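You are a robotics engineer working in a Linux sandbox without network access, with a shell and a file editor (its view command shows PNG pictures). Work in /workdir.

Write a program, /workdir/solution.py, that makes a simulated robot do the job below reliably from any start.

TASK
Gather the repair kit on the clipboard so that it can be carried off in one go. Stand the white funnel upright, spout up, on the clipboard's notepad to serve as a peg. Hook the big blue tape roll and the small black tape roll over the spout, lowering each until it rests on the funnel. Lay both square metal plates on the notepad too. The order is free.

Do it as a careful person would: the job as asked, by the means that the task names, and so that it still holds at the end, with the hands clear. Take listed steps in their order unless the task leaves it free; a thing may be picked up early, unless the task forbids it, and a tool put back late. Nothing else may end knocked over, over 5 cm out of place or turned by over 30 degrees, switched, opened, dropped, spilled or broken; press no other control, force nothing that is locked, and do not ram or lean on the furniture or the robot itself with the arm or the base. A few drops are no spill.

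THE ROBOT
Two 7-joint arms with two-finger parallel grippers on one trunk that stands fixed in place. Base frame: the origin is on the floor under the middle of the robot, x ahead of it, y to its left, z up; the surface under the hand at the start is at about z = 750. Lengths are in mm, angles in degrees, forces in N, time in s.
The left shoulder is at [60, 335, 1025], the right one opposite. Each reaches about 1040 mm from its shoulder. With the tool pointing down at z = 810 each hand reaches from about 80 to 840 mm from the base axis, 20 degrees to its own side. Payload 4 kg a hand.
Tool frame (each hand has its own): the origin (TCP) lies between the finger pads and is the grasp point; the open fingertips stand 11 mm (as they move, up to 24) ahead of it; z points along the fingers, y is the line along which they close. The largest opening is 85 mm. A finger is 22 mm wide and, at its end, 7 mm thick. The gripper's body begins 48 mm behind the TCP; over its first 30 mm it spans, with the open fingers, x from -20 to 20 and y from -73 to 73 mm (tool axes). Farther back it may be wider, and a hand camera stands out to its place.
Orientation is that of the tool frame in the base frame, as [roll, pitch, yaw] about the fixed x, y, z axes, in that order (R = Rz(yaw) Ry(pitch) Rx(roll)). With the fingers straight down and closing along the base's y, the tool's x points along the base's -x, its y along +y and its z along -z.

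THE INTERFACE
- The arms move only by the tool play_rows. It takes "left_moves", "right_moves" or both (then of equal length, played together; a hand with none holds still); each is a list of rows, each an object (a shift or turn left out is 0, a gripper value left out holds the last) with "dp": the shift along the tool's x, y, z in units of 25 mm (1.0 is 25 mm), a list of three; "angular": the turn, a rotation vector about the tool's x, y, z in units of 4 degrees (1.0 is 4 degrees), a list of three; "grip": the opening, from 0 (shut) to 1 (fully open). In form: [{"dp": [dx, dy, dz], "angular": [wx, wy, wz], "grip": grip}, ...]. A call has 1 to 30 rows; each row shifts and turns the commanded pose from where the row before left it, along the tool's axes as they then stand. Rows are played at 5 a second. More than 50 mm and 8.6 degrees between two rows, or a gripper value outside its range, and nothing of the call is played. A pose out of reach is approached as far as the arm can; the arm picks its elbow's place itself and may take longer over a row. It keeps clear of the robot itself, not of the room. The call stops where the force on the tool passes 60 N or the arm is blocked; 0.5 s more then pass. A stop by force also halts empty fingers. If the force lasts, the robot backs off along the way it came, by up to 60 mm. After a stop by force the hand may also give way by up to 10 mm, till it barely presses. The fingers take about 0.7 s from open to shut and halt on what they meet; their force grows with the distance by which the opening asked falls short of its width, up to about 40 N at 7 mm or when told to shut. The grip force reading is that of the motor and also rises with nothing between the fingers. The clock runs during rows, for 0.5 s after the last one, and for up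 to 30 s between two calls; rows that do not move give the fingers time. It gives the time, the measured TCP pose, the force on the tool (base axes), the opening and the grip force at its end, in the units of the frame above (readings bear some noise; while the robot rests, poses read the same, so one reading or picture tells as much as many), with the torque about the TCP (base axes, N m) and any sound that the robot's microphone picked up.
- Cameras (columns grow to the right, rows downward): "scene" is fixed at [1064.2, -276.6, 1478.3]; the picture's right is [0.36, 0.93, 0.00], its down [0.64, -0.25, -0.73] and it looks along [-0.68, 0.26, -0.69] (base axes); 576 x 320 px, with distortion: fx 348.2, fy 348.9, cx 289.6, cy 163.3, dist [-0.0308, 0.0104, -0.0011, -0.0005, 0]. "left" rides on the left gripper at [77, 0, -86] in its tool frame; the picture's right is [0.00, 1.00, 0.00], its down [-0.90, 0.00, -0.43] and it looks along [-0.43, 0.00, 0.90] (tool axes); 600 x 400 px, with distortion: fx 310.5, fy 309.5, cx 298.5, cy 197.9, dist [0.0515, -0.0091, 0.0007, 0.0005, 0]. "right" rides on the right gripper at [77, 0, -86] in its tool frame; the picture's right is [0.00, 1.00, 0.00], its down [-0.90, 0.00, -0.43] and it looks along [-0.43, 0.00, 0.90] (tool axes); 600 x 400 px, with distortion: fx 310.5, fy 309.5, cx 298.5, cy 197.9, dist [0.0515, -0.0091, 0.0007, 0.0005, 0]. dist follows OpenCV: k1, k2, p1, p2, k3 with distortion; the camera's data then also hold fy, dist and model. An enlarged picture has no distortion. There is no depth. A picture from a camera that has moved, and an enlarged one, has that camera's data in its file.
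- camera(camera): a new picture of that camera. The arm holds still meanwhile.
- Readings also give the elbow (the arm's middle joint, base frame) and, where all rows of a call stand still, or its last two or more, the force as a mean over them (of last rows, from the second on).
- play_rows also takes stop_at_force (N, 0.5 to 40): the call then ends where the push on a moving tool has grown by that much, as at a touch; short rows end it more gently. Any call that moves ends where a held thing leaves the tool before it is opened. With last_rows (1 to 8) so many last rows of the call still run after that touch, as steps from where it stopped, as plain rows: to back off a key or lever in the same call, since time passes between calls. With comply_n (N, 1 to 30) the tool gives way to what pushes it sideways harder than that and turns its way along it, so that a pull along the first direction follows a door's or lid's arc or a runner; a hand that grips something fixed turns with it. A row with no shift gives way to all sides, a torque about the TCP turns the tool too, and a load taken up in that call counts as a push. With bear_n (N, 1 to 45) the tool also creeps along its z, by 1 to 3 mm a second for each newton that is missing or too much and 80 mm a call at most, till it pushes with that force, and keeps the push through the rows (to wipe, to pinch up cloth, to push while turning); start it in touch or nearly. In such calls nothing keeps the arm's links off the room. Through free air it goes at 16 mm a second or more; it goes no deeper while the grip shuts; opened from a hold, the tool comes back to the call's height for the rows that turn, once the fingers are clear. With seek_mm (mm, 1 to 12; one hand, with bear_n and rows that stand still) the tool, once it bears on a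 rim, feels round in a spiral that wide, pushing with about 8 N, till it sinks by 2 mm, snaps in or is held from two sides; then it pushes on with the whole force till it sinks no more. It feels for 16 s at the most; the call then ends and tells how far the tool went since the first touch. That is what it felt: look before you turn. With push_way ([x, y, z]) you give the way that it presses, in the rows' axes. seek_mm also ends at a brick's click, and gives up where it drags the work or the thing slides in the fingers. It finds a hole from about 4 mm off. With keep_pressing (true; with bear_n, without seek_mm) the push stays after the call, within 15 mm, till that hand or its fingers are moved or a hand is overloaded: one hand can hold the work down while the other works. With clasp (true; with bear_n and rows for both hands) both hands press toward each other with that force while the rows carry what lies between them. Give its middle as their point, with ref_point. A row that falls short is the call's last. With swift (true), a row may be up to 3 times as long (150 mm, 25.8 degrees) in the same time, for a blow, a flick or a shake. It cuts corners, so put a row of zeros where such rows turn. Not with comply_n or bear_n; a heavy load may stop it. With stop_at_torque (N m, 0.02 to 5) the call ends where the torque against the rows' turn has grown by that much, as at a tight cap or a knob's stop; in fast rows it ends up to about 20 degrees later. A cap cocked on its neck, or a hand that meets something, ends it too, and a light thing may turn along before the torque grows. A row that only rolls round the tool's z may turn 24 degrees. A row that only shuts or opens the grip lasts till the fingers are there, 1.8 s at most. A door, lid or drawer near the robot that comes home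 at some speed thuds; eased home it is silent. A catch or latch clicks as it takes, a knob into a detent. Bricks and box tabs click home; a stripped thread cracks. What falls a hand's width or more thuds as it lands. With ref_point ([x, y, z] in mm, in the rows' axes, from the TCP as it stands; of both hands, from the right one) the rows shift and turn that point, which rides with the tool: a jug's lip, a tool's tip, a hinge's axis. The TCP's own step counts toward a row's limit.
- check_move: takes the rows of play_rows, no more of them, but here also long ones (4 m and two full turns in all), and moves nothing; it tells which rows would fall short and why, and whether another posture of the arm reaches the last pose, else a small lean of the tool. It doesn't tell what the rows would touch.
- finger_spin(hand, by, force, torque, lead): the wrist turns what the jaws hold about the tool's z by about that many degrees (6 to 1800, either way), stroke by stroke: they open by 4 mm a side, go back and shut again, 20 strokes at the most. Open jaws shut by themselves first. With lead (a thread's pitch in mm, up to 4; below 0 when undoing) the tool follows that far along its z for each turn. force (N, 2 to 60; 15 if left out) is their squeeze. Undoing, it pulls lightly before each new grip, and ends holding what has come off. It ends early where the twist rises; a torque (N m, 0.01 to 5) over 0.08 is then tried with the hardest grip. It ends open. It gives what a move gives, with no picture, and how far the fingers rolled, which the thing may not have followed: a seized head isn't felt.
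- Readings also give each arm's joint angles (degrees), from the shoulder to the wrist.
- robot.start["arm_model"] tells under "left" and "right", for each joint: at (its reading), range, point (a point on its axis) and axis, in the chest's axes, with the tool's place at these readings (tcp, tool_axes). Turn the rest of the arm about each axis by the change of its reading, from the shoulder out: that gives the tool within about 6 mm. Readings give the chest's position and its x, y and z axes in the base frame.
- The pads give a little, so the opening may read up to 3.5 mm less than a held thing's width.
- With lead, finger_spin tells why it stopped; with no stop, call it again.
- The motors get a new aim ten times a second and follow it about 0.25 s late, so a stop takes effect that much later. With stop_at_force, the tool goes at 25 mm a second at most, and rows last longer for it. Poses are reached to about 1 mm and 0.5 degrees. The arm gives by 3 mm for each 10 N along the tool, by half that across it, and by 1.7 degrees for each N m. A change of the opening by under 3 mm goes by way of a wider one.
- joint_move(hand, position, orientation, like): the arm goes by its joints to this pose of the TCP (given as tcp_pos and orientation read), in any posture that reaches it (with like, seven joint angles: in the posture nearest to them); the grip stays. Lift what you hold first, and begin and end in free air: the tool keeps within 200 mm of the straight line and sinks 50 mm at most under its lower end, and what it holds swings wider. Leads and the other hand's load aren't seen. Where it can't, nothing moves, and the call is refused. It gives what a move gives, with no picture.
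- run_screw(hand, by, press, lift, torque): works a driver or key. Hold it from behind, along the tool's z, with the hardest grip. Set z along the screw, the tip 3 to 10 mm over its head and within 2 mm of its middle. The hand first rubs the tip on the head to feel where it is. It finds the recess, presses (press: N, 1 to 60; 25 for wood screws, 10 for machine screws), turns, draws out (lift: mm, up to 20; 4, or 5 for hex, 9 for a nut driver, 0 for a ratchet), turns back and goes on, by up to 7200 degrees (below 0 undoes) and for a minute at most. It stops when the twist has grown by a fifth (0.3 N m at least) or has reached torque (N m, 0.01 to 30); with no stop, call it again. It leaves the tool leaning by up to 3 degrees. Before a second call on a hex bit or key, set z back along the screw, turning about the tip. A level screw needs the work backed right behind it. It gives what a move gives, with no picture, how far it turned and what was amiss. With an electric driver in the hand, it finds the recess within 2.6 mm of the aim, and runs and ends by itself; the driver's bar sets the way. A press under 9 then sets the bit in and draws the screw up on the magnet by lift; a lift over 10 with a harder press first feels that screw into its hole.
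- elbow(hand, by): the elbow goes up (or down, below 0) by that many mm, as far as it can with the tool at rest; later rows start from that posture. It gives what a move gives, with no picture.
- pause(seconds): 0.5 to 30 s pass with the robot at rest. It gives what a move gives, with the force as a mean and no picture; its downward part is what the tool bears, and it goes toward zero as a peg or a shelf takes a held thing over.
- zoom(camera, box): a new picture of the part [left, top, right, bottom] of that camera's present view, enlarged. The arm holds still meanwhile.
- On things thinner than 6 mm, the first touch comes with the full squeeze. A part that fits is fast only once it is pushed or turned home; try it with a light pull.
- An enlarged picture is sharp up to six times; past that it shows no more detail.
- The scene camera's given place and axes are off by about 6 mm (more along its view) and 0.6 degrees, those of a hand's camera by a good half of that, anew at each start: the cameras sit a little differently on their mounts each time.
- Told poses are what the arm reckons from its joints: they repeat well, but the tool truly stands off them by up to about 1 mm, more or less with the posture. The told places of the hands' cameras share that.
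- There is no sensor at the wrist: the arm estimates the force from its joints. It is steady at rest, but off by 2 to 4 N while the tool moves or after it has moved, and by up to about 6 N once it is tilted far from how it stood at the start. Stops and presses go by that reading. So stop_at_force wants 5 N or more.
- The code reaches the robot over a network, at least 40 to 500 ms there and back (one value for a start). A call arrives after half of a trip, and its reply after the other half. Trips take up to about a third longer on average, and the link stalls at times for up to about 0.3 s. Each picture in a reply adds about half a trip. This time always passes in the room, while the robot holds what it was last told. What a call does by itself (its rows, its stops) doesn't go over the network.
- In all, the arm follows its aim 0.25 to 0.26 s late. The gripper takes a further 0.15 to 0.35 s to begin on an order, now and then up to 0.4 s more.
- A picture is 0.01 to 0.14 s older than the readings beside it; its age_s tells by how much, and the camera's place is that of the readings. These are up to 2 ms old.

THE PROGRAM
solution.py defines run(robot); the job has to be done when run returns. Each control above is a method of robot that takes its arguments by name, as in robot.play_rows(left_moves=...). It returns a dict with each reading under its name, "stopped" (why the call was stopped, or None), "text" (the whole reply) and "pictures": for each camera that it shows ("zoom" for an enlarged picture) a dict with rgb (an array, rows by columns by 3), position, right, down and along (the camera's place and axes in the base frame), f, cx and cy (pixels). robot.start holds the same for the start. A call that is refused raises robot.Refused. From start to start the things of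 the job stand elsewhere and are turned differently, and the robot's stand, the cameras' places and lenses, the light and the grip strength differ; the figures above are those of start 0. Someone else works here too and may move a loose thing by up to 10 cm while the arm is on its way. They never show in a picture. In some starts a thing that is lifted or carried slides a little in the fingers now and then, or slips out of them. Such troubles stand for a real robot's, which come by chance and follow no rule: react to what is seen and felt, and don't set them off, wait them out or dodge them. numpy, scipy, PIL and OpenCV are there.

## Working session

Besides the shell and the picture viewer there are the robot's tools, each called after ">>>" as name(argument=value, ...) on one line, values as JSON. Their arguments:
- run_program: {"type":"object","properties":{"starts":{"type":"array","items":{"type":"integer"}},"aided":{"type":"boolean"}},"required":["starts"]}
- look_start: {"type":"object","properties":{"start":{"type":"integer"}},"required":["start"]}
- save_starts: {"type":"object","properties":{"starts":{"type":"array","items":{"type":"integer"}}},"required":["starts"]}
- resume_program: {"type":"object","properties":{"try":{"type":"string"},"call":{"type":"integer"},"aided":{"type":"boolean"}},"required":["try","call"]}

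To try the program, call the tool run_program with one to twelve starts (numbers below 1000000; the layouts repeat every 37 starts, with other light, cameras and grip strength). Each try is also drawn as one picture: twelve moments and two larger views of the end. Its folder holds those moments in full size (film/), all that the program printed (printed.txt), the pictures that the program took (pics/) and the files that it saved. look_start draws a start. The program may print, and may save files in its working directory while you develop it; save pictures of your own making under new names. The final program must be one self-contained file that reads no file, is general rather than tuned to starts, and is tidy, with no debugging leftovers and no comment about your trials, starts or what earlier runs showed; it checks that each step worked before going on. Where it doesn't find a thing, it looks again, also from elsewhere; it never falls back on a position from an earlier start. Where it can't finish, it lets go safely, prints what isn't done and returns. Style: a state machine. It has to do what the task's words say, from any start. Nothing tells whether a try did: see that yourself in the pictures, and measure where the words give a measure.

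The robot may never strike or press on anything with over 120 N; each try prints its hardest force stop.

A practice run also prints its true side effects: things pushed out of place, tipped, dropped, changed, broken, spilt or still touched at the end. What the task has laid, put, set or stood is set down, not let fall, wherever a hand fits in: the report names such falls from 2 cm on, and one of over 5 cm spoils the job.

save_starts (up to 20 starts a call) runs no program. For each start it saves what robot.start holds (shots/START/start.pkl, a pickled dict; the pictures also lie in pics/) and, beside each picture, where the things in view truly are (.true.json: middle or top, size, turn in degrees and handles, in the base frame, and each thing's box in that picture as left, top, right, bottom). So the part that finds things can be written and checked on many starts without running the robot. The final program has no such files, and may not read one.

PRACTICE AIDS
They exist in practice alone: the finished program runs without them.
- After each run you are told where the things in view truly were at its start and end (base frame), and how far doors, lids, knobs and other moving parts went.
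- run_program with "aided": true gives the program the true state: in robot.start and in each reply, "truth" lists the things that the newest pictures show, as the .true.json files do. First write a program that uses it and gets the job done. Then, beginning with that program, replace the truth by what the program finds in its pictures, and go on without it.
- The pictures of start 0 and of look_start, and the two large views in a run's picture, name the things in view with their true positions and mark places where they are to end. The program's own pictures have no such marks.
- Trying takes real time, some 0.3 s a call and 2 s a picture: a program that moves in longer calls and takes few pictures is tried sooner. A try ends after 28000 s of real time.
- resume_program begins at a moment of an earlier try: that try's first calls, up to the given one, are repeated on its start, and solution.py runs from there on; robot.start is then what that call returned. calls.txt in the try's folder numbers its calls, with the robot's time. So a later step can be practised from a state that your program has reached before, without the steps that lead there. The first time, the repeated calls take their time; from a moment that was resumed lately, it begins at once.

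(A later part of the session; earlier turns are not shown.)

```bash
cd /workdir; ls; ls dev runs; wc -l dev/p*.py; cat dev/mk.sh dev/rec.py; cat dev/p1_geom.py dev/p2_hand.py dev/p3_view.py
```

```text
dev
pics
runs
shots
show.py
solution.py
start0
dev:
base.py
ed.py
ld.py
mk.sh
mont.py
p1_geom.py
p2_hand.py
p3_view.py
p4_shapes.py
p5_map.py
p6_bench.py
p7_arm.py
p8_job.py
rec.py
t3.py
t4.py
t5.py
t_cal.py
t_cal2.py

runs:
003_start0
004_start0
005_start14
005_start28
005_start31
005_start36
005_start8
005_start9
  136 dev/p1_geom.py
   30 dev/p2_hand.py
   85 dev/p3_view.py
  347 dev/p4_shapes.py
   53 dev/p5_map.py
  156 dev/p6_bench.py
  122 dev/p7_arm.py
  338 dev/p8_job.py
 1267 total
cd /workdir
if [ "$1" = final ]; then cat dev/p[1-9]*.py | grep -v '#DEV' > solution.py; else cat dev/p[1-9]*.py dev/rec.py > solution.py; fi
python3 -c "import solution"


# ---- dev recorder
import pickle as _pk, time as _tm, builtins as _b, traceback as _tb
DEV=[]
np.set_printoptions(precision=1,suppress=True,linewidth=170)
_out=[]
def _log(*a): _out.append(' '.join(map(str,a)))
def print(*a):
    _log(*a)
    if not str(a[0]).startswith(' '): _b.print(' '.join(map(str,a))[:130])
class _Rec:
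    def __init__(s,robot):
        s._r=robot; s.start=robot.start; s.Refused=robot.Refused; s.log=[('start',{},s._pack(robot.start))]
    def _pack(s,r):
        r=dict(r); r.pop('text',None)
        r['pictures']={c:{**p,'rgb':cv2.imencode('.png',p['rgb'])[1]} for c,p in r.get('pictures',{}).items()}
        return r
    def __getattr__(s,n):
        f=getattr(s._r,n)
        def g(**k):
            r=f(**k); s.log.append((n,k,s._pack(r))); return r
        return g
def _wrap(name):
    f=getattr(Job,name)
    def g(s):
        DEV.clear(); t=_tm.process_time(); _log('>',name,'call',len(s.robot.log),'t',s.readings['time_s'])
        try: return f(s)
        finally:
            for n,sc,b,p in DEV:
                if name!='survey' or b>.5: _log('     ',n,sc,round(b,2),p.p,'tilt %.1f'%p.tilt)
            s.robot.log[-1][2].setdefault('dev',[]).extend((n,sc,b,p.p,p.R) for n,sc,b,p in DEV)
            if name=='survey' and s.bench:
                _log('   table',round(s.bench.table,1),[a.camera.mount.change_from(a.camera.told_mount) for a in s.arms])
                for th in s.bench.things: _log('   *',th.shape.name,th.pose.p,'tilt %.1f'%th.pose.tilt,s.bench.in_place(th))
            if name=='choose' and s.plan:
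                p=s.plan; _log('   plan',p.thing.shape.name,p.arm.hand,'cost %.1f'%p.cost,p.grasp.tool.p,'yaw %.0f'%split(p.pick)[0],split(p.pick)[1],'->',p.target.p,'yaw %.0f'%split(p.target@p.grasp.tool)[0],'cpu %.1f'%(_tm.process_time()-t))
            if name in('grasp','lower') and s.plan: _log('   gap',s.plan.arm.gap,s.plan.arm.joints,None if s.hold is None else (s.plan.grasp.tool.inverse()@s.hold).change_from(Pose([0,0,0])))
    setattr(Job,name,g)
for _s in State:
    if hasattr(Job,_s.name.lower()): _wrap(_s.name.lower())
_run=run
def run(robot):
    r=_Rec(robot)
    try: _run(r)
    except Exception: _log(_tb.format_exc()); raise
    finally: _pk.dump(r.log,open('log.pkl','wb')); open('dev.txt','w').write('\n'.join(_out)+'\n')
"""Gather the repair kit on the clipboard's notepad.

The hand cameras are calibrated on the table's texture, the things are found by
fitting their outlines to the pictures, and a state machine moves them one at a
time, looking before every grasp and after every release.
Lengths are in mm, angles in degrees, and places in the robot's base frame.
"""
import enum
import functools
import itertools

import cv2
import numpy as np
from scipy import ndimage
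from scipy.spatial.transform import Rotation

HANDS = ("left", "right")
SIDE = {"left": 1, "right": -1}
UP = np.array([0.0, 0.0, 1.0])
FINGERS_DOWN = np.diag([-1.0, 1.0, -1.0])
NOMINAL_TABLE = 750.0
FULL_GAP = 85.0
TALLEST = 290.0
TOUCH = 7.0
MOST_ROWS = 30
STILL = {}
IMPOSSIBLE = 1000.0


# ------------------------------------------------------------------ geometry

def turn(axis, degrees):
    return Rotation.from_euler(axis, degrees, degrees=True).as_matrix()


def from_rotvec(degrees):
    return cv2.Rodrigues(np.radians(np.asarray(degrees, float)))[0]


def to_rotvec(matrix):
    return Rotation.from_matrix(matrix).as_rotvec(degrees=True)


def norm(vectors):
    return np.linalg.norm(vectors, axis=-1)


def unit(vectors):
    return vectors / np.maximum(norm(vectors), 1e-9)[..., None]


def wrap(degrees):
    return (degrees + 180.0) % 360.0 - 180.0


def heading(vector):
    return np.degrees(np.arctan2(vector[1], vector[0]))


def angle_between(a, b):
    return np.degrees(np.arccos(np.clip(unit(a) @ unit(b), -1.0, 1.0)))


def shortest_turn(a, b):
    return from_rotvec(unit(np.cross(a, b)) * angle_between(a, b))


def circle(radius, z, count):
    angles = np.arange(count) * 2 * np.pi / count
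    return np.column_stack([radius * np.cos(angles), radius * np.sin(angles), np.full(count, float(z))])


class Pose:
    """A rigid placement: position `p` and rotation `R`."""

    def __init__(self, p, R=None):
        self.p = np.array(p, float)
        self.R = np.eye(3) if R is None else R

    def __matmul__(self, other):
        return Pose(self.apply(other.p), self.R @ other.R)

    def apply(self, points):
        return np.asarray(points, float) @ self.R.T + self.p

    def inverse(self):
        return Pose(-self.p @ self.R, self.R.T)

    def shifted(self, shift):
        return Pose(self.p + shift, self.R)

    def raised(self, height):
        return self.shifted(UP * height)

    def nudged(self, change):
        """Shifted by the first three numbers and turned about its own origin by the last three."""
        return Pose(self.p + change[:3], from_rotvec(change[3:]) @ self.R)

    def change_from(self, other):
        return np.concatenate([self.p - other.p, to_rotvec(self.R @ other.R.T)])

    def levelled(self):
        return Pose(self.p, shortest_turn(self.axis, UP) @ self.R)

    @property
    def axis(self):
        return self.R[:, 2]

    @property
    def tilt(self):
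        return angle_between(self.axis, UP)


def tool_rotation(yaw, lean=0.0):
    """Fingers down, turned by `yaw`, then leant about the line along which they close."""
    return turn("z", yaw) @ FINGERS_DOWN @ turn("y", lean)


def split(pose):
    """A tool pose's yaw, and its lean from straight down as a rotation vector in the tool's axes."""
    x, z = pose.R[:, 0], pose.axis
    yaw = heading(x[2] / (z[2] - 1) * z - x)
    down = -pose.R[2]
    return yaw, unit(np.array([down[1], -down[0], 0.0])) * angle_between(z, -UP)


def line(start, goal, step, spin=None, turn_step=7.5):
    """Tool poses along a straight way; the yaw changes by `spin`, or the short way round."""
    (yaw, lean), (last_yaw, last_lean) = split(start), split(goal)
    spin = wrap(last_yaw - yaw) if spin is None else spin
    count = int(max(norm(goal.p - start.p) / step, (abs(spin) + norm(last_lean - lean)) / turn_step)) + 1
    return [Pose(start.p + t * (goal.p - start.p),
                 tool_rotation(yaw + t * spin) @ from_rotvec(lean + t * (last_lean - lean)))
            for t in np.arange(1, count + 1) / count]


# ---------------------------------------------------------- the hand's shape

def tip_length(gap):
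    """How far the fingertips stand ahead of the TCP at an opening."""
    return float(np.interp(gap, [0, 18, 42, 64, 80, 85], [24.2, 24.0, 22.3, 18.3, 13.2, 11.2]))


def hand_parts(gap):
    """The hand in the tool frame, as (range of x, convex outline in y and z) for each part."""
    h, t = gap / 2, tip_length(gap)
    finger = np.array([(h, t), (h + 7, t), (h + 11, t - 6), (h + 14, t - 30), (h + 14, t - 45), (h, t - 45)])
    linkage = np.array([(h, t - 40), (h + 14, t - 38), (h + 31, t - 44), (68, -86), (min(h, 20), -86), (min(h, 20), -54)])
    parts = [(xs, outline * [s, 1]) for s in (1, -1) for xs, outline in (((-11, 11), finger), ((-20, 20), linkage))]
    blocks = [((-20, 20), 30, -48, -90), ((-53, 38), 38, -86, -150), ((38, 92), 16, -82, -125),
              ((30, 76), 46, -134, -168), ((-40, 40), 40, -150, -350)]
    return parts + [(xs, np.array([(-y, near), (y, near), (y, far), (-y, far)])) for xs, y, near, far in blocks]


@functools.lru_cache(maxsize=None)
def hand_points(gap):
    """Points on the hand's surface in the tool frame, densest on the fingers."""
    points = []
    for (low, high), outline in hand_parts(gap):
        step = 6 if outline[0, 1] > 0 else 16
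        for a, b in zip(outline, np.roll(outline, -1, 0)):
            along = np.linspace(a, b, int(norm(b - a) / step) + 1, endpoint=False)
            points += [(x, *yz) for x in np.linspace(low, high, int((high - low) / step) + 2) for yz in along]
    return np.array(points)


# ------------------------------------------------------------------- cameras

def sample(image, pixels, outside=0):
    """Interpolates an image at an array of (column, row) places."""
    flat = pixels.reshape(len(pixels), -1, 2).astype(np.float32)
    values = cv2.remap(image, flat, None, cv2.INTER_LINEAR, borderValue=(outside,) * 4)
    return values.reshape(pixels.shape[:-1] + image.shape[2:])


def blur(image, sigma):
    return cv2.GaussianBlur(image, (0, 0), sigma)


def disc(radius):
    return cv2.getStructuringElement(cv2.MORPH_ELLIPSE, (2 * int(radius) + 1,) * 2)


class Grid:
    """A level raster: rows run along x and columns along y."""

    def __init__(self, low, high, cell):
        self.low, self.cell = np.array(low, float), cell
        axes = [np.arange(a, b + cell / 2, cell) for a, b in zip(low, high)]
        self.xy = np.stack(np.meshgrid(*axes, indexing="ij"), -1).astype(np.float32)
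        self.shape = self.xy.shape[:2]

    def pixels(self, points):
        return (np.asarray(points)[..., 1::-1] - self.low[::-1]) / self.cell


BENCH = Grid((160, -640), (960, 480), 2.0)


class Camera:
    """What is learnt about one hand camera: its place on the tool and its colour cast."""

    def __init__(self, picture, tool):
        axes = np.column_stack([picture[name] for name in ("right", "down", "along")])
        self.told_mount = tool.inverse() @ Pose(picture["position"], Rotation.from_matrix(axes).as_matrix())
        self.mount = self.told_mount
        self.table_colour = np.full(3, 128.0, np.float32)


class View:
    """A hand camera's undistorted picture, with its colours scaled so that the table reads (1, 1, 1)."""

    def __init__(self, picture, camera, tool, gap):
        self.camera, self.tool, self.gap = camera, tool, gap
        self.focal = picture["f"]
        self.lens = np.array([[self.focal, 0, picture["cx"]],
                              [0, picture.get("fy", self.focal), picture["cy"]], [0, 0, 1]])
        raw = blur(np.asarray(picture["rgb"], np.float32), 0.5) / camera.table_colour
        self.source = cv2.initUndistortRectifyMap(self.lens, np.array(picture.get("dist", np.zeros(5)), float),
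                                                  None, self.lens, raw.shape[1::-1], cv2.CV_32FC2)[0]
        self.rgb = sample(raw, self.source)
        self.place_camera()

    def place_camera(self):
        """Takes over the camera's present mount and masks out the fingers."""
        self.pose = self.tool @ self.camera.mount
        hidden = sample(np.zeros(self.rgb.shape[:2], np.uint8), self.source, outside=1)
        for xs, outline in hand_parts(self.gap)[:4]:
            corners = self.tool.apply([(x, y, z) for x in xs for y, z in outline])
            cv2.fillConvexPoly(hidden, cv2.convexHull(self.project(corners).astype(np.int32)), 1)
        self.open = 1.0 - cv2.dilate(hidden, disc(3), borderValue=1).astype(np.float32)

    def project(self, points):
        local = (points - self.pose.p) @ (self.pose.R @ self.lens.T)
        return local[..., :2] / np.maximum(local[..., 2:], 1.0)

    def shows(self, pixels):
        return sample(self.open, pixels) > 0.99

    def plan(self, grid, z):
        """The picture laid flat on the level z, and the mask of what it shows."""
        origin = np.append(grid.low, z) - self.pose.p
        to_picture = self.lens @ self.pose.R.T @ np.column_stack([(0, grid.cell, 0), (grid.cell, 0, 0), origin])
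        rgb, shown = (cv2.warpPerspective(image, to_picture, grid.shape[::-1],
                                          flags=cv2.INTER_LINEAR | cv2.WARP_INVERSE_MAP)
                      for image in (self.rgb, self.open))
        steep = cv2.circle(np.zeros(grid.shape, np.uint8), grid.pixels(self.pose.p).astype(int).tolist(),
                           int(1.6 * abs(origin[2]) / grid.cell), 1, -1)
        return rgb, (shown > 0.99) & (steep > 0)
```

```bash
cd /workdir; cat dev/p4_shapes.py
```

```text
# -------------------------------------------------------------------- shapes

# What falls from the inside of an edge to its outside, as weights of red, green and blue.
BRIGHTNESS = np.full(3, 1 / 3)
BLUENESS = np.array([-0.7, 0.0, 0.7])


def edge(points, outward, along, falls=None):
    """Rows that describe points of an outline; without `falls`, any step in brightness counts."""
    contrast = np.append(BRIGHTNESS, 1.0) if falls is None else np.append(falls, 0.0)
    columns = [np.broadcast_to(part, (len(points), np.shape(part)[-1])) for part in (outward, along, contrast)]
    return np.hstack([points] + columns)


def level_edge(points, outward, falls=None):
    return edge(points, outward, np.cross(UP, outward), falls)


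class Fingers:
    """The open fingers' pads as their own camera sees them."""

    PAD_END = 10.5

    def __init__(self, gap):
        self.half = gap / 2

    def edges(self, _eye):
        x, y, z = np.eye(3)
        parts = []
        for side in (1, -1):
            near, far = (np.array([w, side * self.half, self.PAD_END]) for w in (11.0, -11.0))
            parts += [edge(np.linspace(near + 2 * side * y, near + 5 * side * y, 4), z, y, -BRIGHTNESS),
                      edge(np.linspace(near - 3 * x, far + 3 * x, 10), -side * y, x, -BRIGHTNESS),
                      edge(np.linspace(far - 3 * z, far - 32 * z, 18), -side * y, z, -BRIGHTNESS)]
        return np.vstack(parts)


class Slab:
    """A rectangular slab with rounded corners; its origin is the middle of its top face."""

    def __init__(self, name, length, width, height, corner, bands):
        self.name, self.height, self.corner, self.bands = name, height, corner, bands
        self.half = np.array([length, width]) / 2
        self.radius, self.origin_height = norm(self.half), height
        self.yaws = range(0, 180, 5)
        points, outward = [], []
        for quarter in range(4):
            a, b = np.roll(self.half, quarter) - corner
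            normals = np.vstack([np.tile([1.0, 0, 0], (16, 1)), circle(1, 0, 12)[1:3]])
            spine = [(a, y, 0) for y in np.append(np.linspace(-b, b, 16), [b, b])]
            points.append((spine + corner * normals) @ turn("z", 90 * quarter).T)
            outward.append(normals @ turn("z", 90 * quarter).T)
        self.rim = np.vstack(points)
        self.outline = level_edge(self.rim, np.vstack(outward))

    def distance(self, xy):
        """Distance outward from the outline, seen from above."""
        beyond = np.abs(xy) - self.half + self.corner
        return norm(np.maximum(beyond, 0)) + np.minimum(beyond.max(-1), 0) - self.corner

    def top(self, _xy):
        return 0.0

    def edges(self, _eye):
        return self.outline


class Round:
    """A thing that looks the same however it is turned about its axis."""

    yaws = (0,)

    def __init__(self, name, radius, height, origin_height, bands):
        self.name, self.radius, self.height, self.bands = name, radius, height, bands
        self.origin_height = origin_height
        self.rim = circle(radius, 0, 48)

    def distance(self, xy):
        return norm(xy) - self.radius


class Roll(Round):
    """A roll of tape on a cardboard core; its origin is the middle of its top face."""

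    def __init__(self, name, radius, core, hole, height, colour, bands):
        super().__init__(name, radius, height, height, bands)
        self.core, self.hole, self.colour = core, hole, colour

    def top(self, xy):
        return np.where(norm(xy) > self.hole, 0.0, -self.height)

    def edges(self, eye):
        outward = circle(1, 0, 48)
        side_shows = outward @ eye > self.radius
        skin = outward * self.radius - np.outer(side_shows, UP) * self.height
        return np.vstack([level_edge(outward * self.core, outward, -self.colour),
                          level_edge(skin, outward, self.colour)])


class Funnel(Round):
    """The funnel, spout up; its origin is the middle of its rim."""

    PROFILE_Z, PROFILE_R = (0.0, 5.0, 72.0, 125.0), (57.5, 57.5, 8.0, 6.0)
    TAB = 20.0

    def top(self, xy):
        return np.interp(norm(xy), self.PROFILE_R[::-1], self.PROFILE_Z[::-1])

    def seat(self, roll):
        """The height above the rim of the top of a roll that rests on the cone."""
        return self.top(np.array([roll.hole, 0.0])) + roll.height

    def edges(self, eye):
        outward = circle(1, 0, 64)
        rim = outward * self.radius + np.outer(outward @ eye < self.radius, UP) * self.PROFILE_Z[1]
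        parts = [SPOUT_HOLE.edges(eye)] if angle_between(eye - UP * self.height, UP) < 50 else []
        for k in (1, 2):
            (z0, z1), (r0, r1) = self.PROFILE_Z[k:k + 2], self.PROFILE_R[k:k + 2]
            grazing = r0 + (r1 - r0) / (z1 - z0) * (eye[2] - z0)
            if k == 1:
                parts.append(level_edge(rim, outward)[outward @ eye > grazing])
            if abs(grazing) < norm(eye[:2]):
                for side in (1, -1):
                    way = turn("z", heading(eye) + side * np.degrees(np.arccos(grazing / norm(eye[:2]))))[:, 0]
                    a, b = way * r0 + UP * z0, way * r1 + UP * z1
                    line = np.linspace(a, b, 12)[1:-1]
                    behind = eye + (line - eye) * eye[2] / np.maximum(eye[2] - line[:, 2:], 1.0)
                    parts.append(edge(line[norm(behind[:, :2]) > self.radius], way, unit(b - a)))
        return np.vstack(parts)


class SpoutHole:
    """The dark opening at the spout's end, which shows even when the rolls hide the rest of the funnel."""

    rim = circle(4.7, Funnel.PROFILE_Z[-1], 16)

    def edges(self, _eye):
        return level_edge(self.rim, circle(1, 0, 16), -BRIGHTNESS)


SPOUT_HOLE = SpoutHole()

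# A band says what is seen between two distances from the outline: (feature, from, to, weight).
NOTEPAD = Slab("notepad", 297, 210, 12, 2, [("pale", -40, -4, 1.0), ("pale", 6, 30, -1.0)])
PLATE = Slab("plate", 90, 80, 8, 10, [("edge", -2, 2, 1.0), ("rough", -40, -6, -1.0), ("dark", -40, -6, -1.0),
                                      ("blue", -40, -6, -1.0)])
PLATE_STUD = (30, 25)
FUNNEL = Funnel("funnel", 57.5, 125, 0, [("edge", -2, 2, 0.7), ("rough", -40, -6, -1.0), ("pale", -50, -4, 0.4)])
BLUE_ROLL = Roll("blue tape roll", 56, 41.3, 38, 25, BLUENESS,
                 [("blue", -13, -2, 1.0), ("blue", -56, -22, -0.7), ("blue", 10, 16, -0.5)])
BLACK_ROLL = Roll("black tape roll", 31, 19, 16, 19, -BRIGHTNESS,
                  [("dark", -10, -2, 0.5), ("tan", -17, -12, 0.6), ("tan", -8, 0, -0.6), ("dark", 8, 14, -0.3)])


# ---------------------------------------------------------- fitting outlines

class Sighting:
    """A shape's outline matched to the nearest edges in one view, as residuals in pixels."""

    def __init__(self, view, shape, pose, reach):
        rows = shape.edges(pose.inverse().apply(view.pose.p))
        points = pose.apply(rows[:, :3])
        pixels = view.project(points)
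        along = unit(view.project(points + rows[:, 6:9] @ pose.R.T) - pixels)
        normal = along[:, ::-1] * [1, -1]
        normal *= np.sign(((view.project(points + rows[:, 3:6] @ pose.R.T) - pixels) * normal).sum(1))[:, None]
        per_mm = view.focal / max(np.median((points - view.pose.p) @ view.pose.axis), 30.0)
        span = np.ceil(max(reach * per_mm, 2.5)) + 1
        offsets = np.arange(-span, span + 0.25, 0.5)
        probes = pixels[:, None] + offsets[:, None] * normal[:, None]
        colours = sum(sample(view.rgb, probes + k * along[:, None]) for k in (-1.3, 0, 1.3)) / 3
        offset, found = self.innermost_edge(np.einsum("nsc,nc->ns", colours, rows[:, 9:12]), rows[:, 12] > 0)
        offset -= span
        shown = view.shows(probes[:, [0, -1]]).all(1) | isinstance(shape, Fingers)
        used = found & shown
        slope = np.column_stack([((view.project(points + step) - pixels) * normal).sum(1) for step in np.eye(3)])
        self.view, self.points, self.slope, self.offset = view, points[used], slope[used], offset[used]
        tolerance = max(0.4 * reach * per_mm, 0.7)
        self.weight = 0.5 / (1 + (self.offset / tolerance) ** 2) ** 2
        self.shown = shown.mean()
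        self.matched = (used & (np.abs(offset) < max(1.2 * per_mm, 1.2))).mean()

    @staticmethod
    def innermost_edge(profiles, any_sign):
        """Where the first clear step lies on each half-pixel profile, and whether there is one."""
        fall = profiles[:, :-2] - profiles[:, 2:]
        fall = np.where(any_sign[:, None], np.abs(fall), fall)
        before, here, after = fall[:, :-2], fall[:, 1:-1], fall[:, 2:]
        least = np.maximum(np.where(any_sign, 0.35, 0.7) * here.max(1), 0.025)
        peaks = (here >= before) & (here > after) & (here >= least[:, None])
        first = np.arange(len(peaks)), peaks.argmax(1)
        shift = 0.5 * (after - before)[first] / np.maximum((2 * here - before - after)[first], 1e-6)
        return 0.5 * (first[1] + 2 + shift), peaks.any(1)

    def jacobian(self, pivot):
        """How the outline moves with a shift of the shape, and with a turn of it about the pivot."""
        return np.hstack([self.slope, np.radians(np.cross(self.points - pivot, self.slope))])


def support(shape, pose, views):
    """The share of the outline in view that lies on edges; 0 if too little is in view."""
    sightings = [Sighting(view, shape, pose, 2.0) for view in views]
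    shown = sum(s.shown for s in sightings)
    return sum(s.matched for s in sightings) / shown if shown > 0.3 else 0.0


def fit(shape, guess, views, reach=8.0, spread=(20, 20, 10, 8, 8, 20)):
    """The pose near a guess at which the shape's outline lies best on the edges in the views."""
    pose, stiffness = guess, 1.0 / np.square(spread)
    for now in np.geomspace(reach, 1.5, 7):
        matrix, pull = np.diag(stiffness), -stiffness * pose.change_from(guess)
        for view in views:
            sighting = Sighting(view, shape, pose, now)
            jacobian = sighting.jacobian(pose.p)
            matrix += jacobian.T * sighting.weight @ jacobian
            pull += jacobian.T * sighting.weight @ sighting.offset
        pose = pose.nudged(np.linalg.solve(matrix, pull))
    return pose


def features(views, grid, z):
    """What the views, on average, show at each cell of a level."""
    total, count = {}, np.full(grid.shape, 0.05, np.float32)
    for view in views:
        rgb, shown = view.plan(grid, z)
        grey = rgb.mean(2)
        warmth = (rgb[..., 0] - rgb[..., 2]) / (rgb[..., 0] + rgb[..., 2] + 0.2)
        dx, dy = (cv2.Sobel(grey, cv2.CV_32F, *order, scale=1 / 8) for order in ((0, 1), (1, 0)))
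        scale = 1 / (dx * dx + dy * dy + 0.04 ** 2)
        seen = {"pale": np.clip((grey - 1.1) * 5, 0, 1), "dark": (grey < 0.6) & (warmth > -0.2),
                "black": grey < 0.38, "blue": warmth < -0.2, "tan": warmth > 0.07, "rough": (dx * dx + dy * dy) * scale,
                "straight": (dx * dx - dy * dy) * scale, "slanted": 2 * dx * dy * scale}
        for name, values in seen.items():
            total[name] = total.get(name, 0) + values.astype(np.float32) * shown
        count += shown
    return {name: values / count for name, values in total.items()}


def likeness(shape, yaw, maps, cell):
    """How much the surroundings of each cell look like the shape, turned by `yaw`."""
    size = np.ceil((shape.radius + 30) / cell) * cell
    xy = Grid((-size, -size), (size, size), cell).xy @ turn("z", yaw)[:2, :2]
    distance = shape.distance(xy)
    plain = norm(np.abs(xy) - PLATE_STUD) > 11 if shape is PLATE else True
    dx, dy = np.gradient(distance, cell)
    kernels = {}
    for feature, inner, outer, weight in shape.bands:
        band = (distance >= inner) & (distance <= outer) & plain
        terms = {"straight": dx * dx - dy * dy, "slanted": 2 * dx * dy} if feature == "edge" else {feature: 1}
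        for name, factor in terms.items():
            kernels[name] = kernels.get(name, 0) + band * factor * weight / band.sum()
    return sum(cv2.filter2D(maps[name], -1, kernel.astype(np.float32), borderType=cv2.BORDER_CONSTANT)
               for name, kernel in kernels.items())


class Search:
    """Finds shapes in a set of views."""

    def __init__(self, views, grid=BENCH):
        self.views, self.grid = views, grid
        self.features = functools.lru_cache(maxsize=None)(lambda z: features(views, grid, z))

    def guesses(self, shape, z, count):
        scores = np.array([likeness(shape, yaw, self.features(z), self.grid.cell) for yaw in shape.yaws])
        best = scores.max(0)
        for _ in range(count):
            cell = np.unravel_index(best.argmax(), best.shape)
            if best[cell] < 0.2:
                return
            yaw = shape.yaws[scores[(slice(None),) + cell].argmax()]
            yield float(best[cell]), Pose(np.append(self.grid.xy[cell], z), turn("z", yaw))
            best[norm(self.grid.xy - self.grid.xy[cell]) < 30] = 0

    def find(self, shape, levels, count=1):
        """Up to `count` poses of the shape, with its origin near one of the levels, the clearest first."""
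        guesses = sorted((g for z in levels for g in self.guesses(shape, z, count + 2)), key=lambda g: -g[0])
        fits = []
        for score, guess in guesses[:3 * count + len(levels)]:
            views = [view for view in self.views if view.shows(view.project(guess.apply(shape.rim))).mean() > 0.2]
            pose = fit(shape, guess, views)
            backing = support(shape, pose, views)
            DEV.append((shape.name, round(score, 2), round(backing, 2), pose))  #DEV
            if backing > (0.7 if shape is PLATE else 0.5) and pose.tilt < 40:
                fits.append((backing + 0.3 * score, pose))
        found = []
        for _, pose in sorted(fits, key=lambda f: -f[0]):
            if all(norm(pose.p - other.p) > 25 for other in found):
                found.append(pose)
        return found[:count]


# --------------------------------------------------------------- calibration

def balance_colours(views):
    """Scales each camera's colours so that the middle of the bench reads as unit grey."""
    middle = Grid((380, -200), (720, 260), 6.0)
    for camera in {view.camera for view in views}:
        own = [view for view in views if view.camera is camera]
        colours = np.vstack([rgb[shown] for rgb, shown in (view.plan(middle, NOMINAL_TABLE) for view in own)])
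        tint = np.median(colours / np.maximum(colours.mean(1, keepdims=True), 0.05), 0)
        gain = (tint * np.median(colours.mean(1))).astype(np.float32)
        camera.table_colour = camera.table_colour * gain
        for view in own:
            view.rgb = view.rgb / gain


def adjust_mounts(views, landmarks, reach):
    """Moves the cameras on their tools until their fingers and the (shape, pose) landmarks fit all views."""
    cameras = list(dict.fromkeys(view.camera for view in views))
    poses = [pose for _, pose in landmarks]
    camera_spread = [4.0] * 3 + [0.4 if landmarks else 0.1] * 3
    stiffness = 1.0 / np.square(camera_spread * len(cameras) + [20, 20, 10, 5, 5, 20] * len(poses))
    for now in np.geomspace(reach, 2.0, 7):
        drift = [camera.mount.change_from(camera.told_mount) for camera in cameras]
        drift += [pose.change_from(first) for pose, (_, first) in zip(poses, landmarks)]
        matrix, pull = np.diag(stiffness), -stiffness * np.concatenate(drift)
        for view in views:
            targets = [(len(cameras) + k, shape, poses[k]) for k, (shape, _) in enumerate(landmarks)]
            for block, shape, pose in targets + [(None, Fingers(view.gap), view.tool)]:
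                sighting = Sighting(view, shape, pose, now)
                jacobian = np.zeros((len(sighting.offset), len(drift), 6))
                in_tool_axes = sighting.jacobian(view.pose.p) @ np.kron(np.eye(2), view.tool.R)
                jacobian[:, cameras.index(view.camera)] = -in_tool_axes
                if block is not None:
                    jacobian[:, block] = sighting.jacobian(pose.p)
                jacobian = jacobian.reshape(-1, len(pull))
                matrix += jacobian.T * sighting.weight @ jacobian
                pull += jacobian.T * sighting.weight @ sighting.offset
        changes = np.linalg.solve(matrix, pull).reshape(-1, 6)
        for camera, change in zip(cameras, changes):
            camera.mount = camera.mount.nudged(change)
        poses = [pose.nudged(change) for pose, change in zip(poses, changes[len(cameras):])]
        for view in views:
            view.place_camera()


def calibrate(views):
    """Calibrates the hand cameras, first on their own fingers and then on the things on the bench."""
    balance_colours(views)
    adjust_mounts(views, [], 12.0)
    search = Search(views)
    landmarks = [(shape, fit(shape, guess, views, reach=10.0))
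                 for shape, z in ((NOTEPAD, 18), (FUNNEL, 0), (BLUE_ROLL, 18), (BLACK_ROLL, 18))
                 for _, guess in search.guesses(shape, NOMINAL_TABLE + z, 1)]
    adjust_mounts(views, landmarks, 6.0)
```

```bash
cd /workdir; cat dev/p5_map.py dev/p6_bench.py dev/p7_arm.py
```

```text
# ----------------------------------------------------------------- obstacles

def bare_table(views, table):
    """For each view, the cells where it shows the same table texture as some other view."""
    def mean(image):
        return cv2.blur(image, (7, 17))

    plans = []
    for view in views:
        rgb, shown = view.plan(BENCH, table)
        grey = blur(cv2.morphologyEx(rgb.mean(2), cv2.MORPH_OPEN, disc(2)), 1.0)
        shown &= (grey > 0.3) & (grey < 1.6) & (np.ptp(rgb, axis=2) < 0.3)
        level = mean(grey)
        plans.append((grey, level, np.sqrt(np.maximum(mean(grey * grey) - level * level, 0) + 0.03 ** 2), shown))
    bare = [np.zeros(BENCH.shape, bool) for _ in views]
    for i, j in itertools.combinations(range(len(views)), 2):
        (a, level_a, spread_a, shown_a), (b, level_b, spread_b, shown_b) = plans[i], plans[j]
        if norm(views[i].pose.p[:2] - views[j].pose.p[:2]) > 60:
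            alike = (mean(a * b) - level_a * level_b > 0.75 * spread_a * spread_b) & shown_a & shown_b
            alike = cv2.morphologyEx(alike.astype(np.uint8), cv2.MORPH_OPEN, disc(8)) > 0
            bare[i] |= alike
            bare[j] |= alike
    return bare


def carve_clutter(views, table, things):
    """Upper bounds on the height of all but the known things, and the table's extent.

    A line of sight that ends on bare table, or on a known low thing, has passed over everything on its way.
    """
    bare = bare_table(views, table)
    known, low = np.zeros((2,) + BENCH.shape, bool)
    for thing in things:
        distance = thing.distance(BENCH.xy)
        known |= distance < (45 if thing.shape is NOTEPAD else 10)
        low |= (distance < 0) & (thing.shape is not FUNNEL) & (thing.pose.p[2] < table + 35)
    heights = np.full(BENCH.shape, TALLEST, np.float32)
    for view, cells in zip(views, bare):
        ends = (cells | (low & view.plan(BENCH, table)[1])).astype(np.uint8)
        foot = BENCH.pixels(view.pose.p)
        for height in np.arange(0.0, 130.0, 10.0):
            shrink = 1 - height / (view.pose.p[2] - table)
            passed = cv2.warpAffine(ends, np.column_stack([np.eye(2) * shrink, foot * (1 - shrink)]), ends.shape[::-1])
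            heights[(passed > 0) & (heights > height)] = height
    patches, _ = ndimage.label(cv2.dilate(((heights == 0) | low).astype(np.uint8), disc(3)))
    largest = patches == np.argmax(np.bincount(patches.ravel())[1:]) + 1
    extent = np.zeros(BENCH.shape, np.uint8)
    cv2.fillConvexPoly(extent, cv2.convexHull(cv2.findNonZero(largest.astype(np.uint8))), 1)
    extent = np.maximum.accumulate(cv2.erode(extent, disc(5)), axis=0) > 0
    heights[known | ~extent] = 0
    return cv2.morphologyEx(heights, cv2.MORPH_OPEN, disc(6)), extent


class Clearance:
    """Tells how far points are, sideways, from anything that stands as high as they do."""

    LEVELS = np.concatenate([np.arange(2.0, 40.0, 3.0), np.arange(40.0, 160.0, 10.0), [TALLEST + 1]])

    def __init__(self, heights, table):
        self.table = table
        layers = [(heights > level).astype(np.uint8) for level in self.LEVELS]
        distances = [cv2.distanceTransform(1 - solid, cv2.DIST_L2, 5) - cv2.distanceTransform(solid, cv2.DIST_L2, 5)
                     for solid in layers]
        self.distances = np.minimum(distances, 100) * BENCH.cell

    def of(self, points):
        layer = np.searchsorted(self.LEVELS[1:], points[:, 2] - self.table)
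        column, row = np.clip(BENCH.pixels(points) + 0.5, 0, np.array(BENCH.shape[::-1]) - 1).astype(int).T
        return float(self.distances[layer, row, column].min())


# ----------------------------------------------------------------- the bench

class Setback(Exception):
    """A step did not work; the state machine recovers and looks again."""


class Thing:
    """A shape and where it was last seen."""

    def __init__(self, shape, pose):
        self.shape, self.pose = shape, pose

    def local(self, points):
        return (points[..., :2] - self.pose.p[:2]) @ np.linalg.inv(self.pose.R[:2, :2]).T

    def distance(self, points):
        return self.shape.distance(self.local(points))

    def top(self, points):
        local = self.local(points)
        return self.pose.p[2] + local @ self.pose.R[2, :2] + self.shape.top(local)

    def covers(self, other):
        rim = self.pose.apply(self.shape.rim)
        over = rim[other.distance(rim) < -3]
        return len(over) > 0 and np.mean(over[:, 2] - other.top(over)) > 3


class Bench:
    """What a survey has found: the notepad, the things of the kit, and the room left between all else."""

    PAD_TOP = 16.0
    CLIP_REACH = -122.0

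    def __init__(self, views):
        search = Search(views)
        pads = search.find(NOTEPAD, [NOMINAL_TABLE + 18])
        if not pads:
            raise Setback("the notepad is not in sight")
        self.pad = Thing(NOTEPAD, self.clip_end_first(pads[0].levelled(), search))
        self.table = self.pad.pose.p[2] - self.PAD_TOP
        self.things = [Thing(shape, pose)
                       for shape, levels, count in ((PLATE, (9, 18, 28), 2), (BLUE_ROLL, (28, 48, 70), 1),
                                                    (BLACK_ROLL, (18, 35, 48, 98), 1), (FUNNEL, (0, 18), 1))
                       for pose in search.find(shape, [NOMINAL_TABLE + z for z in levels], count)]
        self.find_funnel_under_rolls(views)
        clutter, self.extent = carve_clutter(views, self.table, self.things + [self.pad])
        cables = search.features(NOMINAL_TABLE + 3)["black"] > 0.5
        self.clutter = np.maximum(cv2.dilate(clutter, disc(6)), 6.0 * (cables & self.extent))
        for thing in self.things:
            self.clutter[thing.distance(BENCH.xy) < (0 if thing.shape is PLATE else 6)] = 0

    @staticmethod
    def clip_end_first(pose, search):
        """Turns the notepad's pose so that its x points away from the clip, where the dark board juts out."""
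        dark = search.features(NOMINAL_TABLE + 18)["dark"]
        ends = [np.linspace((x, -90, 0), (x, 90, 0), 20) for x in (-163, 163)]
        behind, ahead = sample(dark, search.grid.pixels(pose.apply(ends))).mean(1)
        return pose if behind >= ahead else pose @ Pose((0, 0, 0), turn("z", 180))

    def find_funnel_under_rolls(self, views):
        for roll in self.all(BLACK_ROLL) + self.all(BLUE_ROLL):
            if not self.all(FUNNEL) and roll.pose.p[2] > self.table + 48:
                guess = Pose(roll.pose.p - UP * FUNNEL.seat(roll.shape))
                pose = fit(SPOUT_HOLE, guess, views, reach=5.0, spread=(10, 10, 10, 0.1, 0.1, 1))
                if support(SPOUT_HOLE, pose, views) > 0.5:
                    self.things.append(Thing(FUNNEL, pose))

    def all(self, shape):
        return [thing for thing in self.things if thing.shape is shape]

    def clearance(self, without=None):
        heights = self.clutter.copy()
        along, across = np.moveaxis(self.pad.local(BENCH.xy), -1, 0)
        heights[(np.abs(along + 150) < 30) & (np.abs(across) < 58)] = 32.0
        for thing in self.things + [self.pad]:
            if thing is not without:
                cells = thing.distance(BENCH.xy) < 0
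                heights[cells] = np.maximum(heights[cells], thing.top(BENCH.xy[cells]) - self.table)
        return Clearance(heights, self.table)

    def margin_on_pad(self, shape, pose):
        """How far inside the notepad's free area a shape lies."""
        rim = pose.apply(shape.rim)
        return min(-self.pad.distance(rim).max(), self.pad.local(rim)[:, 0].min() - self.CLIP_REACH)

    def in_place(self, thing):
        """Whether a thing is where the job wants it."""
        pose = thing.pose
        height = pose.p[2] - self.pad.pose.p[2]
        if thing.shape is FUNNEL:
            return self.margin_on_pad(FUNNEL, pose) > 2 and abs(height) < 6 and pose.tilt < 5
        pegs = [funnel for funnel in self.all(FUNNEL) if self.in_place(funnel)]
        if thing.shape is PLATE:
            leaves_room = bool(pegs) or self.pad.local(pose.p)[0] > 75
            return self.margin_on_pad(PLATE, pose) > 1 and 4 < height < 17.5 and pose.tilt < 4 and leaves_room
        return any(norm(peg.local(pose.p)) < 0.6 * thing.shape.hole and abs(height - FUNNEL.seat(thing.shape)) < 12
                   for peg in pegs)

    def undone(self):
        """What the job still lacks, in words."""
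        return [f"{shape.name} {wish}"
                for shape, count, wish in ((PLATE, 2, "on the notepad"), (FUNNEL, 1, "upright on the notepad"),
                                           (BLUE_ROLL, 1, "over the spout"), (BLACK_ROLL, 1, "over the spout"))
                for _ in range(count - sum(map(self.in_place, self.all(shape))))]

    def movable(self):
        """The things that are not in place yet and lie under nothing else, in the order of work."""
        return [thing for shape in (PLATE, FUNNEL, BLUE_ROLL, BLACK_ROLL) for thing in self.all(shape)
                if not self.in_place(thing) and not any(o.covers(thing) for o in self.things if o is not thing)]

    def targets(self, thing):
        """The poses at which a thing would be in place, each with a cost."""
        shape = thing.shape
        if isinstance(shape, Roll):
            return [(0.0, Pose(np.append(peg.pose.p[:2], self.pad.pose.p[2] + FUNNEL.seat(shape)), turn("z", yaw)))
                    for peg in self.all(FUNNEL) if self.in_place(peg) for yaw in range(0, 360, 20)]
        if shape is PLATE:
            spots, yaws, room = [(0, 92, -50), (0, 92, 50)], range(0, 360, 90), 3.0
        else:
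            spots, yaws, room = [(0, -37, 0), (2, -40, -30), (2, -40, 30)], range(0, 360, 20), 10.0
        others = [other for other in self.things if other is not thing]
        poses = [(cost, self.pad.pose @ Pose((x, y, shape.origin_height), turn("z", yaw)))
                 for cost, x, y in spots for yaw in yaws]
        return [(cost, pose) for cost, pose in poses
                if all(other.distance(pose.apply(np.vstack([shape.rim, 0.5 * shape.rim]))).min() > room
                       for other in others)]

    def free_spots(self, thing):
        """Poses on the bare table, within reach of both hands, where a thing may be put in between."""
        clearance = self.clearance(without=thing)
        places = [(x, y, self.table) for x in range(420, 640, 20) for y in range(-120, 160, 20)]
        room, (x, y, _) = max((clearance.of(np.array([place])), place) for place in places
                              if norm(thing.pose.p - place) > 50)
        return [(0.0, Pose((x, y, self.table + thing.shape.origin_height), turn("z", yaw)))
                for yaw in range(0, 360, 30) if room > thing.shape.radius]


# ---------------------------------------------------------------------- arms

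def excess(value, easy, limit):
    """A cost that is 0 up to `easy`, 1 at `limit` and prohibitive beyond."""
    share = (value - easy) / (limit - easy)
    return max(share, 0.0) ** 2 if share <= 1 else IMPOSSIBLE


class Arm:
    """One arm: its readings, what it can reach, and its moves."""

    UPPER_ARM, FOREARM, WRIST_TO_TCP = 421.0, 314.0, 310.0

    def __init__(self, robot, hand, readings):
        self.robot, self.hand, self.readings = robot, hand, readings
        self.side = SIDE[hand]
        self.shoulder = np.array([60.0, 332.0 * self.side, 1025.0])
        self.camera = Camera(robot.start["pictures"][hand], self.pose)

    @property
    def pose(self):
        return Pose(self.readings[self.hand + "_tcp_pos"], turn("xyz", self.readings[self.hand + "_orientation"]))

    @property
    def gap(self):
        return self.readings[self.hand + "_finger_gap"]

    @property
    def joints(self):
        return self.readings[self.hand + "_joint angles"]

    def posture(self, pose):
        """With the elbow up: the wrist's distance from the shoulder, its bend, and the yaw at mid-roll."""
        wrist = pose.p - self.WRIST_TO_TCP * pose.axis - self.shoulder
        reach, outward = norm(wrist), unit(wrist[:2])
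        cosine = (self.FOREARM ** 2 + reach ** 2 - self.UPPER_ARM ** 2) / (2 * self.FOREARM * reach)
        dip = np.arccos(np.clip(cosine, -1, 1)) - np.arcsin(wrist[2] / reach)
        bend = -np.sin(dip) * (pose.axis[:2] @ outward) - np.cos(dip) * pose.axis[2]
        sideways = pose.axis[1] * outward[0] - pose.axis[0] * outward[1]
        skew = np.degrees(np.arctan2(sideways * np.sin(dip), max(bend, 0.3)))
        return reach, bend, heading(outward) + 180.0 - 20.0 * self.side - skew

    def strain(self, pose):
        """A cost for a pose near the end of the arm's reach, a straight wrist or the wrist's stop."""
        reach, bend, middle = self.posture(pose)
        return (excess(reach, 680, 727) + excess(reach, 350, 270) + excess(bend, 0.4, 0.1)
                + excess(abs(wrap(split(pose)[0] - middle)), 110, 155))

    def present_yaw(self):
        """The tool's yaw, on the side of the wrist's stop that the last joint reads."""
        expected = self.posture(self.pose)[2] + self.side * (20.0 - self.joints[6])
        return expected + wrap(split(self.pose)[0] - expected)

    def yaw_for(self, pose):
        middle = self.posture(pose)[2]
        return middle + wrap(split(pose)[0] - middle)

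    def rows(self, path):
        steps = [a.inverse() @ b for a, b in zip([self.pose] + path, path)]
        return [{"dp": (s.p / 25.0).tolist(), "angular": (to_rotvec(s.R) / 4.0).tolist()} for s in steps]

    def play(self, rows, **options):
        """Plays rows; returns why they were stopped, if they were."""
        for first in range(0, len(rows), MOST_ROWS):
            moves = {self.hand + "_moves": rows[first:first + MOST_ROWS]}
            self.readings.update(self.robot.play_rows(**moves, **options))
            if self.readings["stopped"]:
                return self.readings["stopped"]
        return None

    def is_at(self, goal):
        miss = goal.change_from(self.pose)
        return norm(miss[:3]) < 6 and norm(miss[3:]) < 3

    def follow(self, path):
        stopped = self.play(self.rows(path) + [STILL])
        if stopped or not self.is_at(path[-1]):
            raise Setback(stopped or f"the {self.hand} arm fell short of its goal")

    def move(self, goal, step=30.0):
        self.follow(line(self.pose, goal, step))

    def feel(self, goal):
        """Goes slowly toward a pose; returns whether it was stopped on the way."""
        return self.play(self.rows(line(self.pose, goal, 3.0)), stop_at_force=TOUCH) is not None

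    def grip(self, gap):
        self.play([{"grip": min(gap / FULL_GAP, 1.0)}])

    def look(self):
        picture = self.robot.camera(camera=self.hand)["pictures"][self.hand]
        return View(picture, self.camera, self.pose, self.gap)

    def travel(self, goal, clearance, load=None):
        """Goes to a pose over all that stands between; `load` are the points of a held thing in the tool frame."""
        start, hand = self.pose, hand_points(round(self.gap))
        body, headroom, step = (hand, 25.0, 35.0) if load is None else (np.vstack([hand, load]), 14.0, 25.0)
        berth = min([headroom + 8] + [clearance.of(end.raised(30).apply(body)) - 3 for end in (start, goal)])
        spin = self.yaw_for(goal) - self.present_yaw()

        def lift(pose):
            points = pose.apply(body)
            return next(rise for rise in itertools.count(0, 8)
                        if clearance.of(points + UP * (rise - headroom)) >= berth)

        ways = [line(start, goal, step, spin)]
        for shift in circle(90, 0, 8):
            via = start.shifted(shift)
            ways.append(line(start, via, step) + line(via, goal, step, spin))
        best_cost, best = np.inf, None
        for way in sorted(ways, key=len):
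            if 0.2 * len(way) < best_cost:
                way = [start] + way
                lifts = ndimage.maximum_filter1d([lift(pose) for pose in way], 3)
                way = [pose.raised(rise) for pose, rise in zip(way, lifts)]
                cost = 0.2 * len(way) + 0.03 * lifts.max() + min(max(map(self.strain, way[1:])), 30)
                if cost < best_cost:
                    best_cost, best = cost, way
        corners = [start] + best + [goal]
        self.follow([pose for a, b in zip(corners, corners[1:]) for pose in line(a, b, step + 5, turn_step=8.4)])
```

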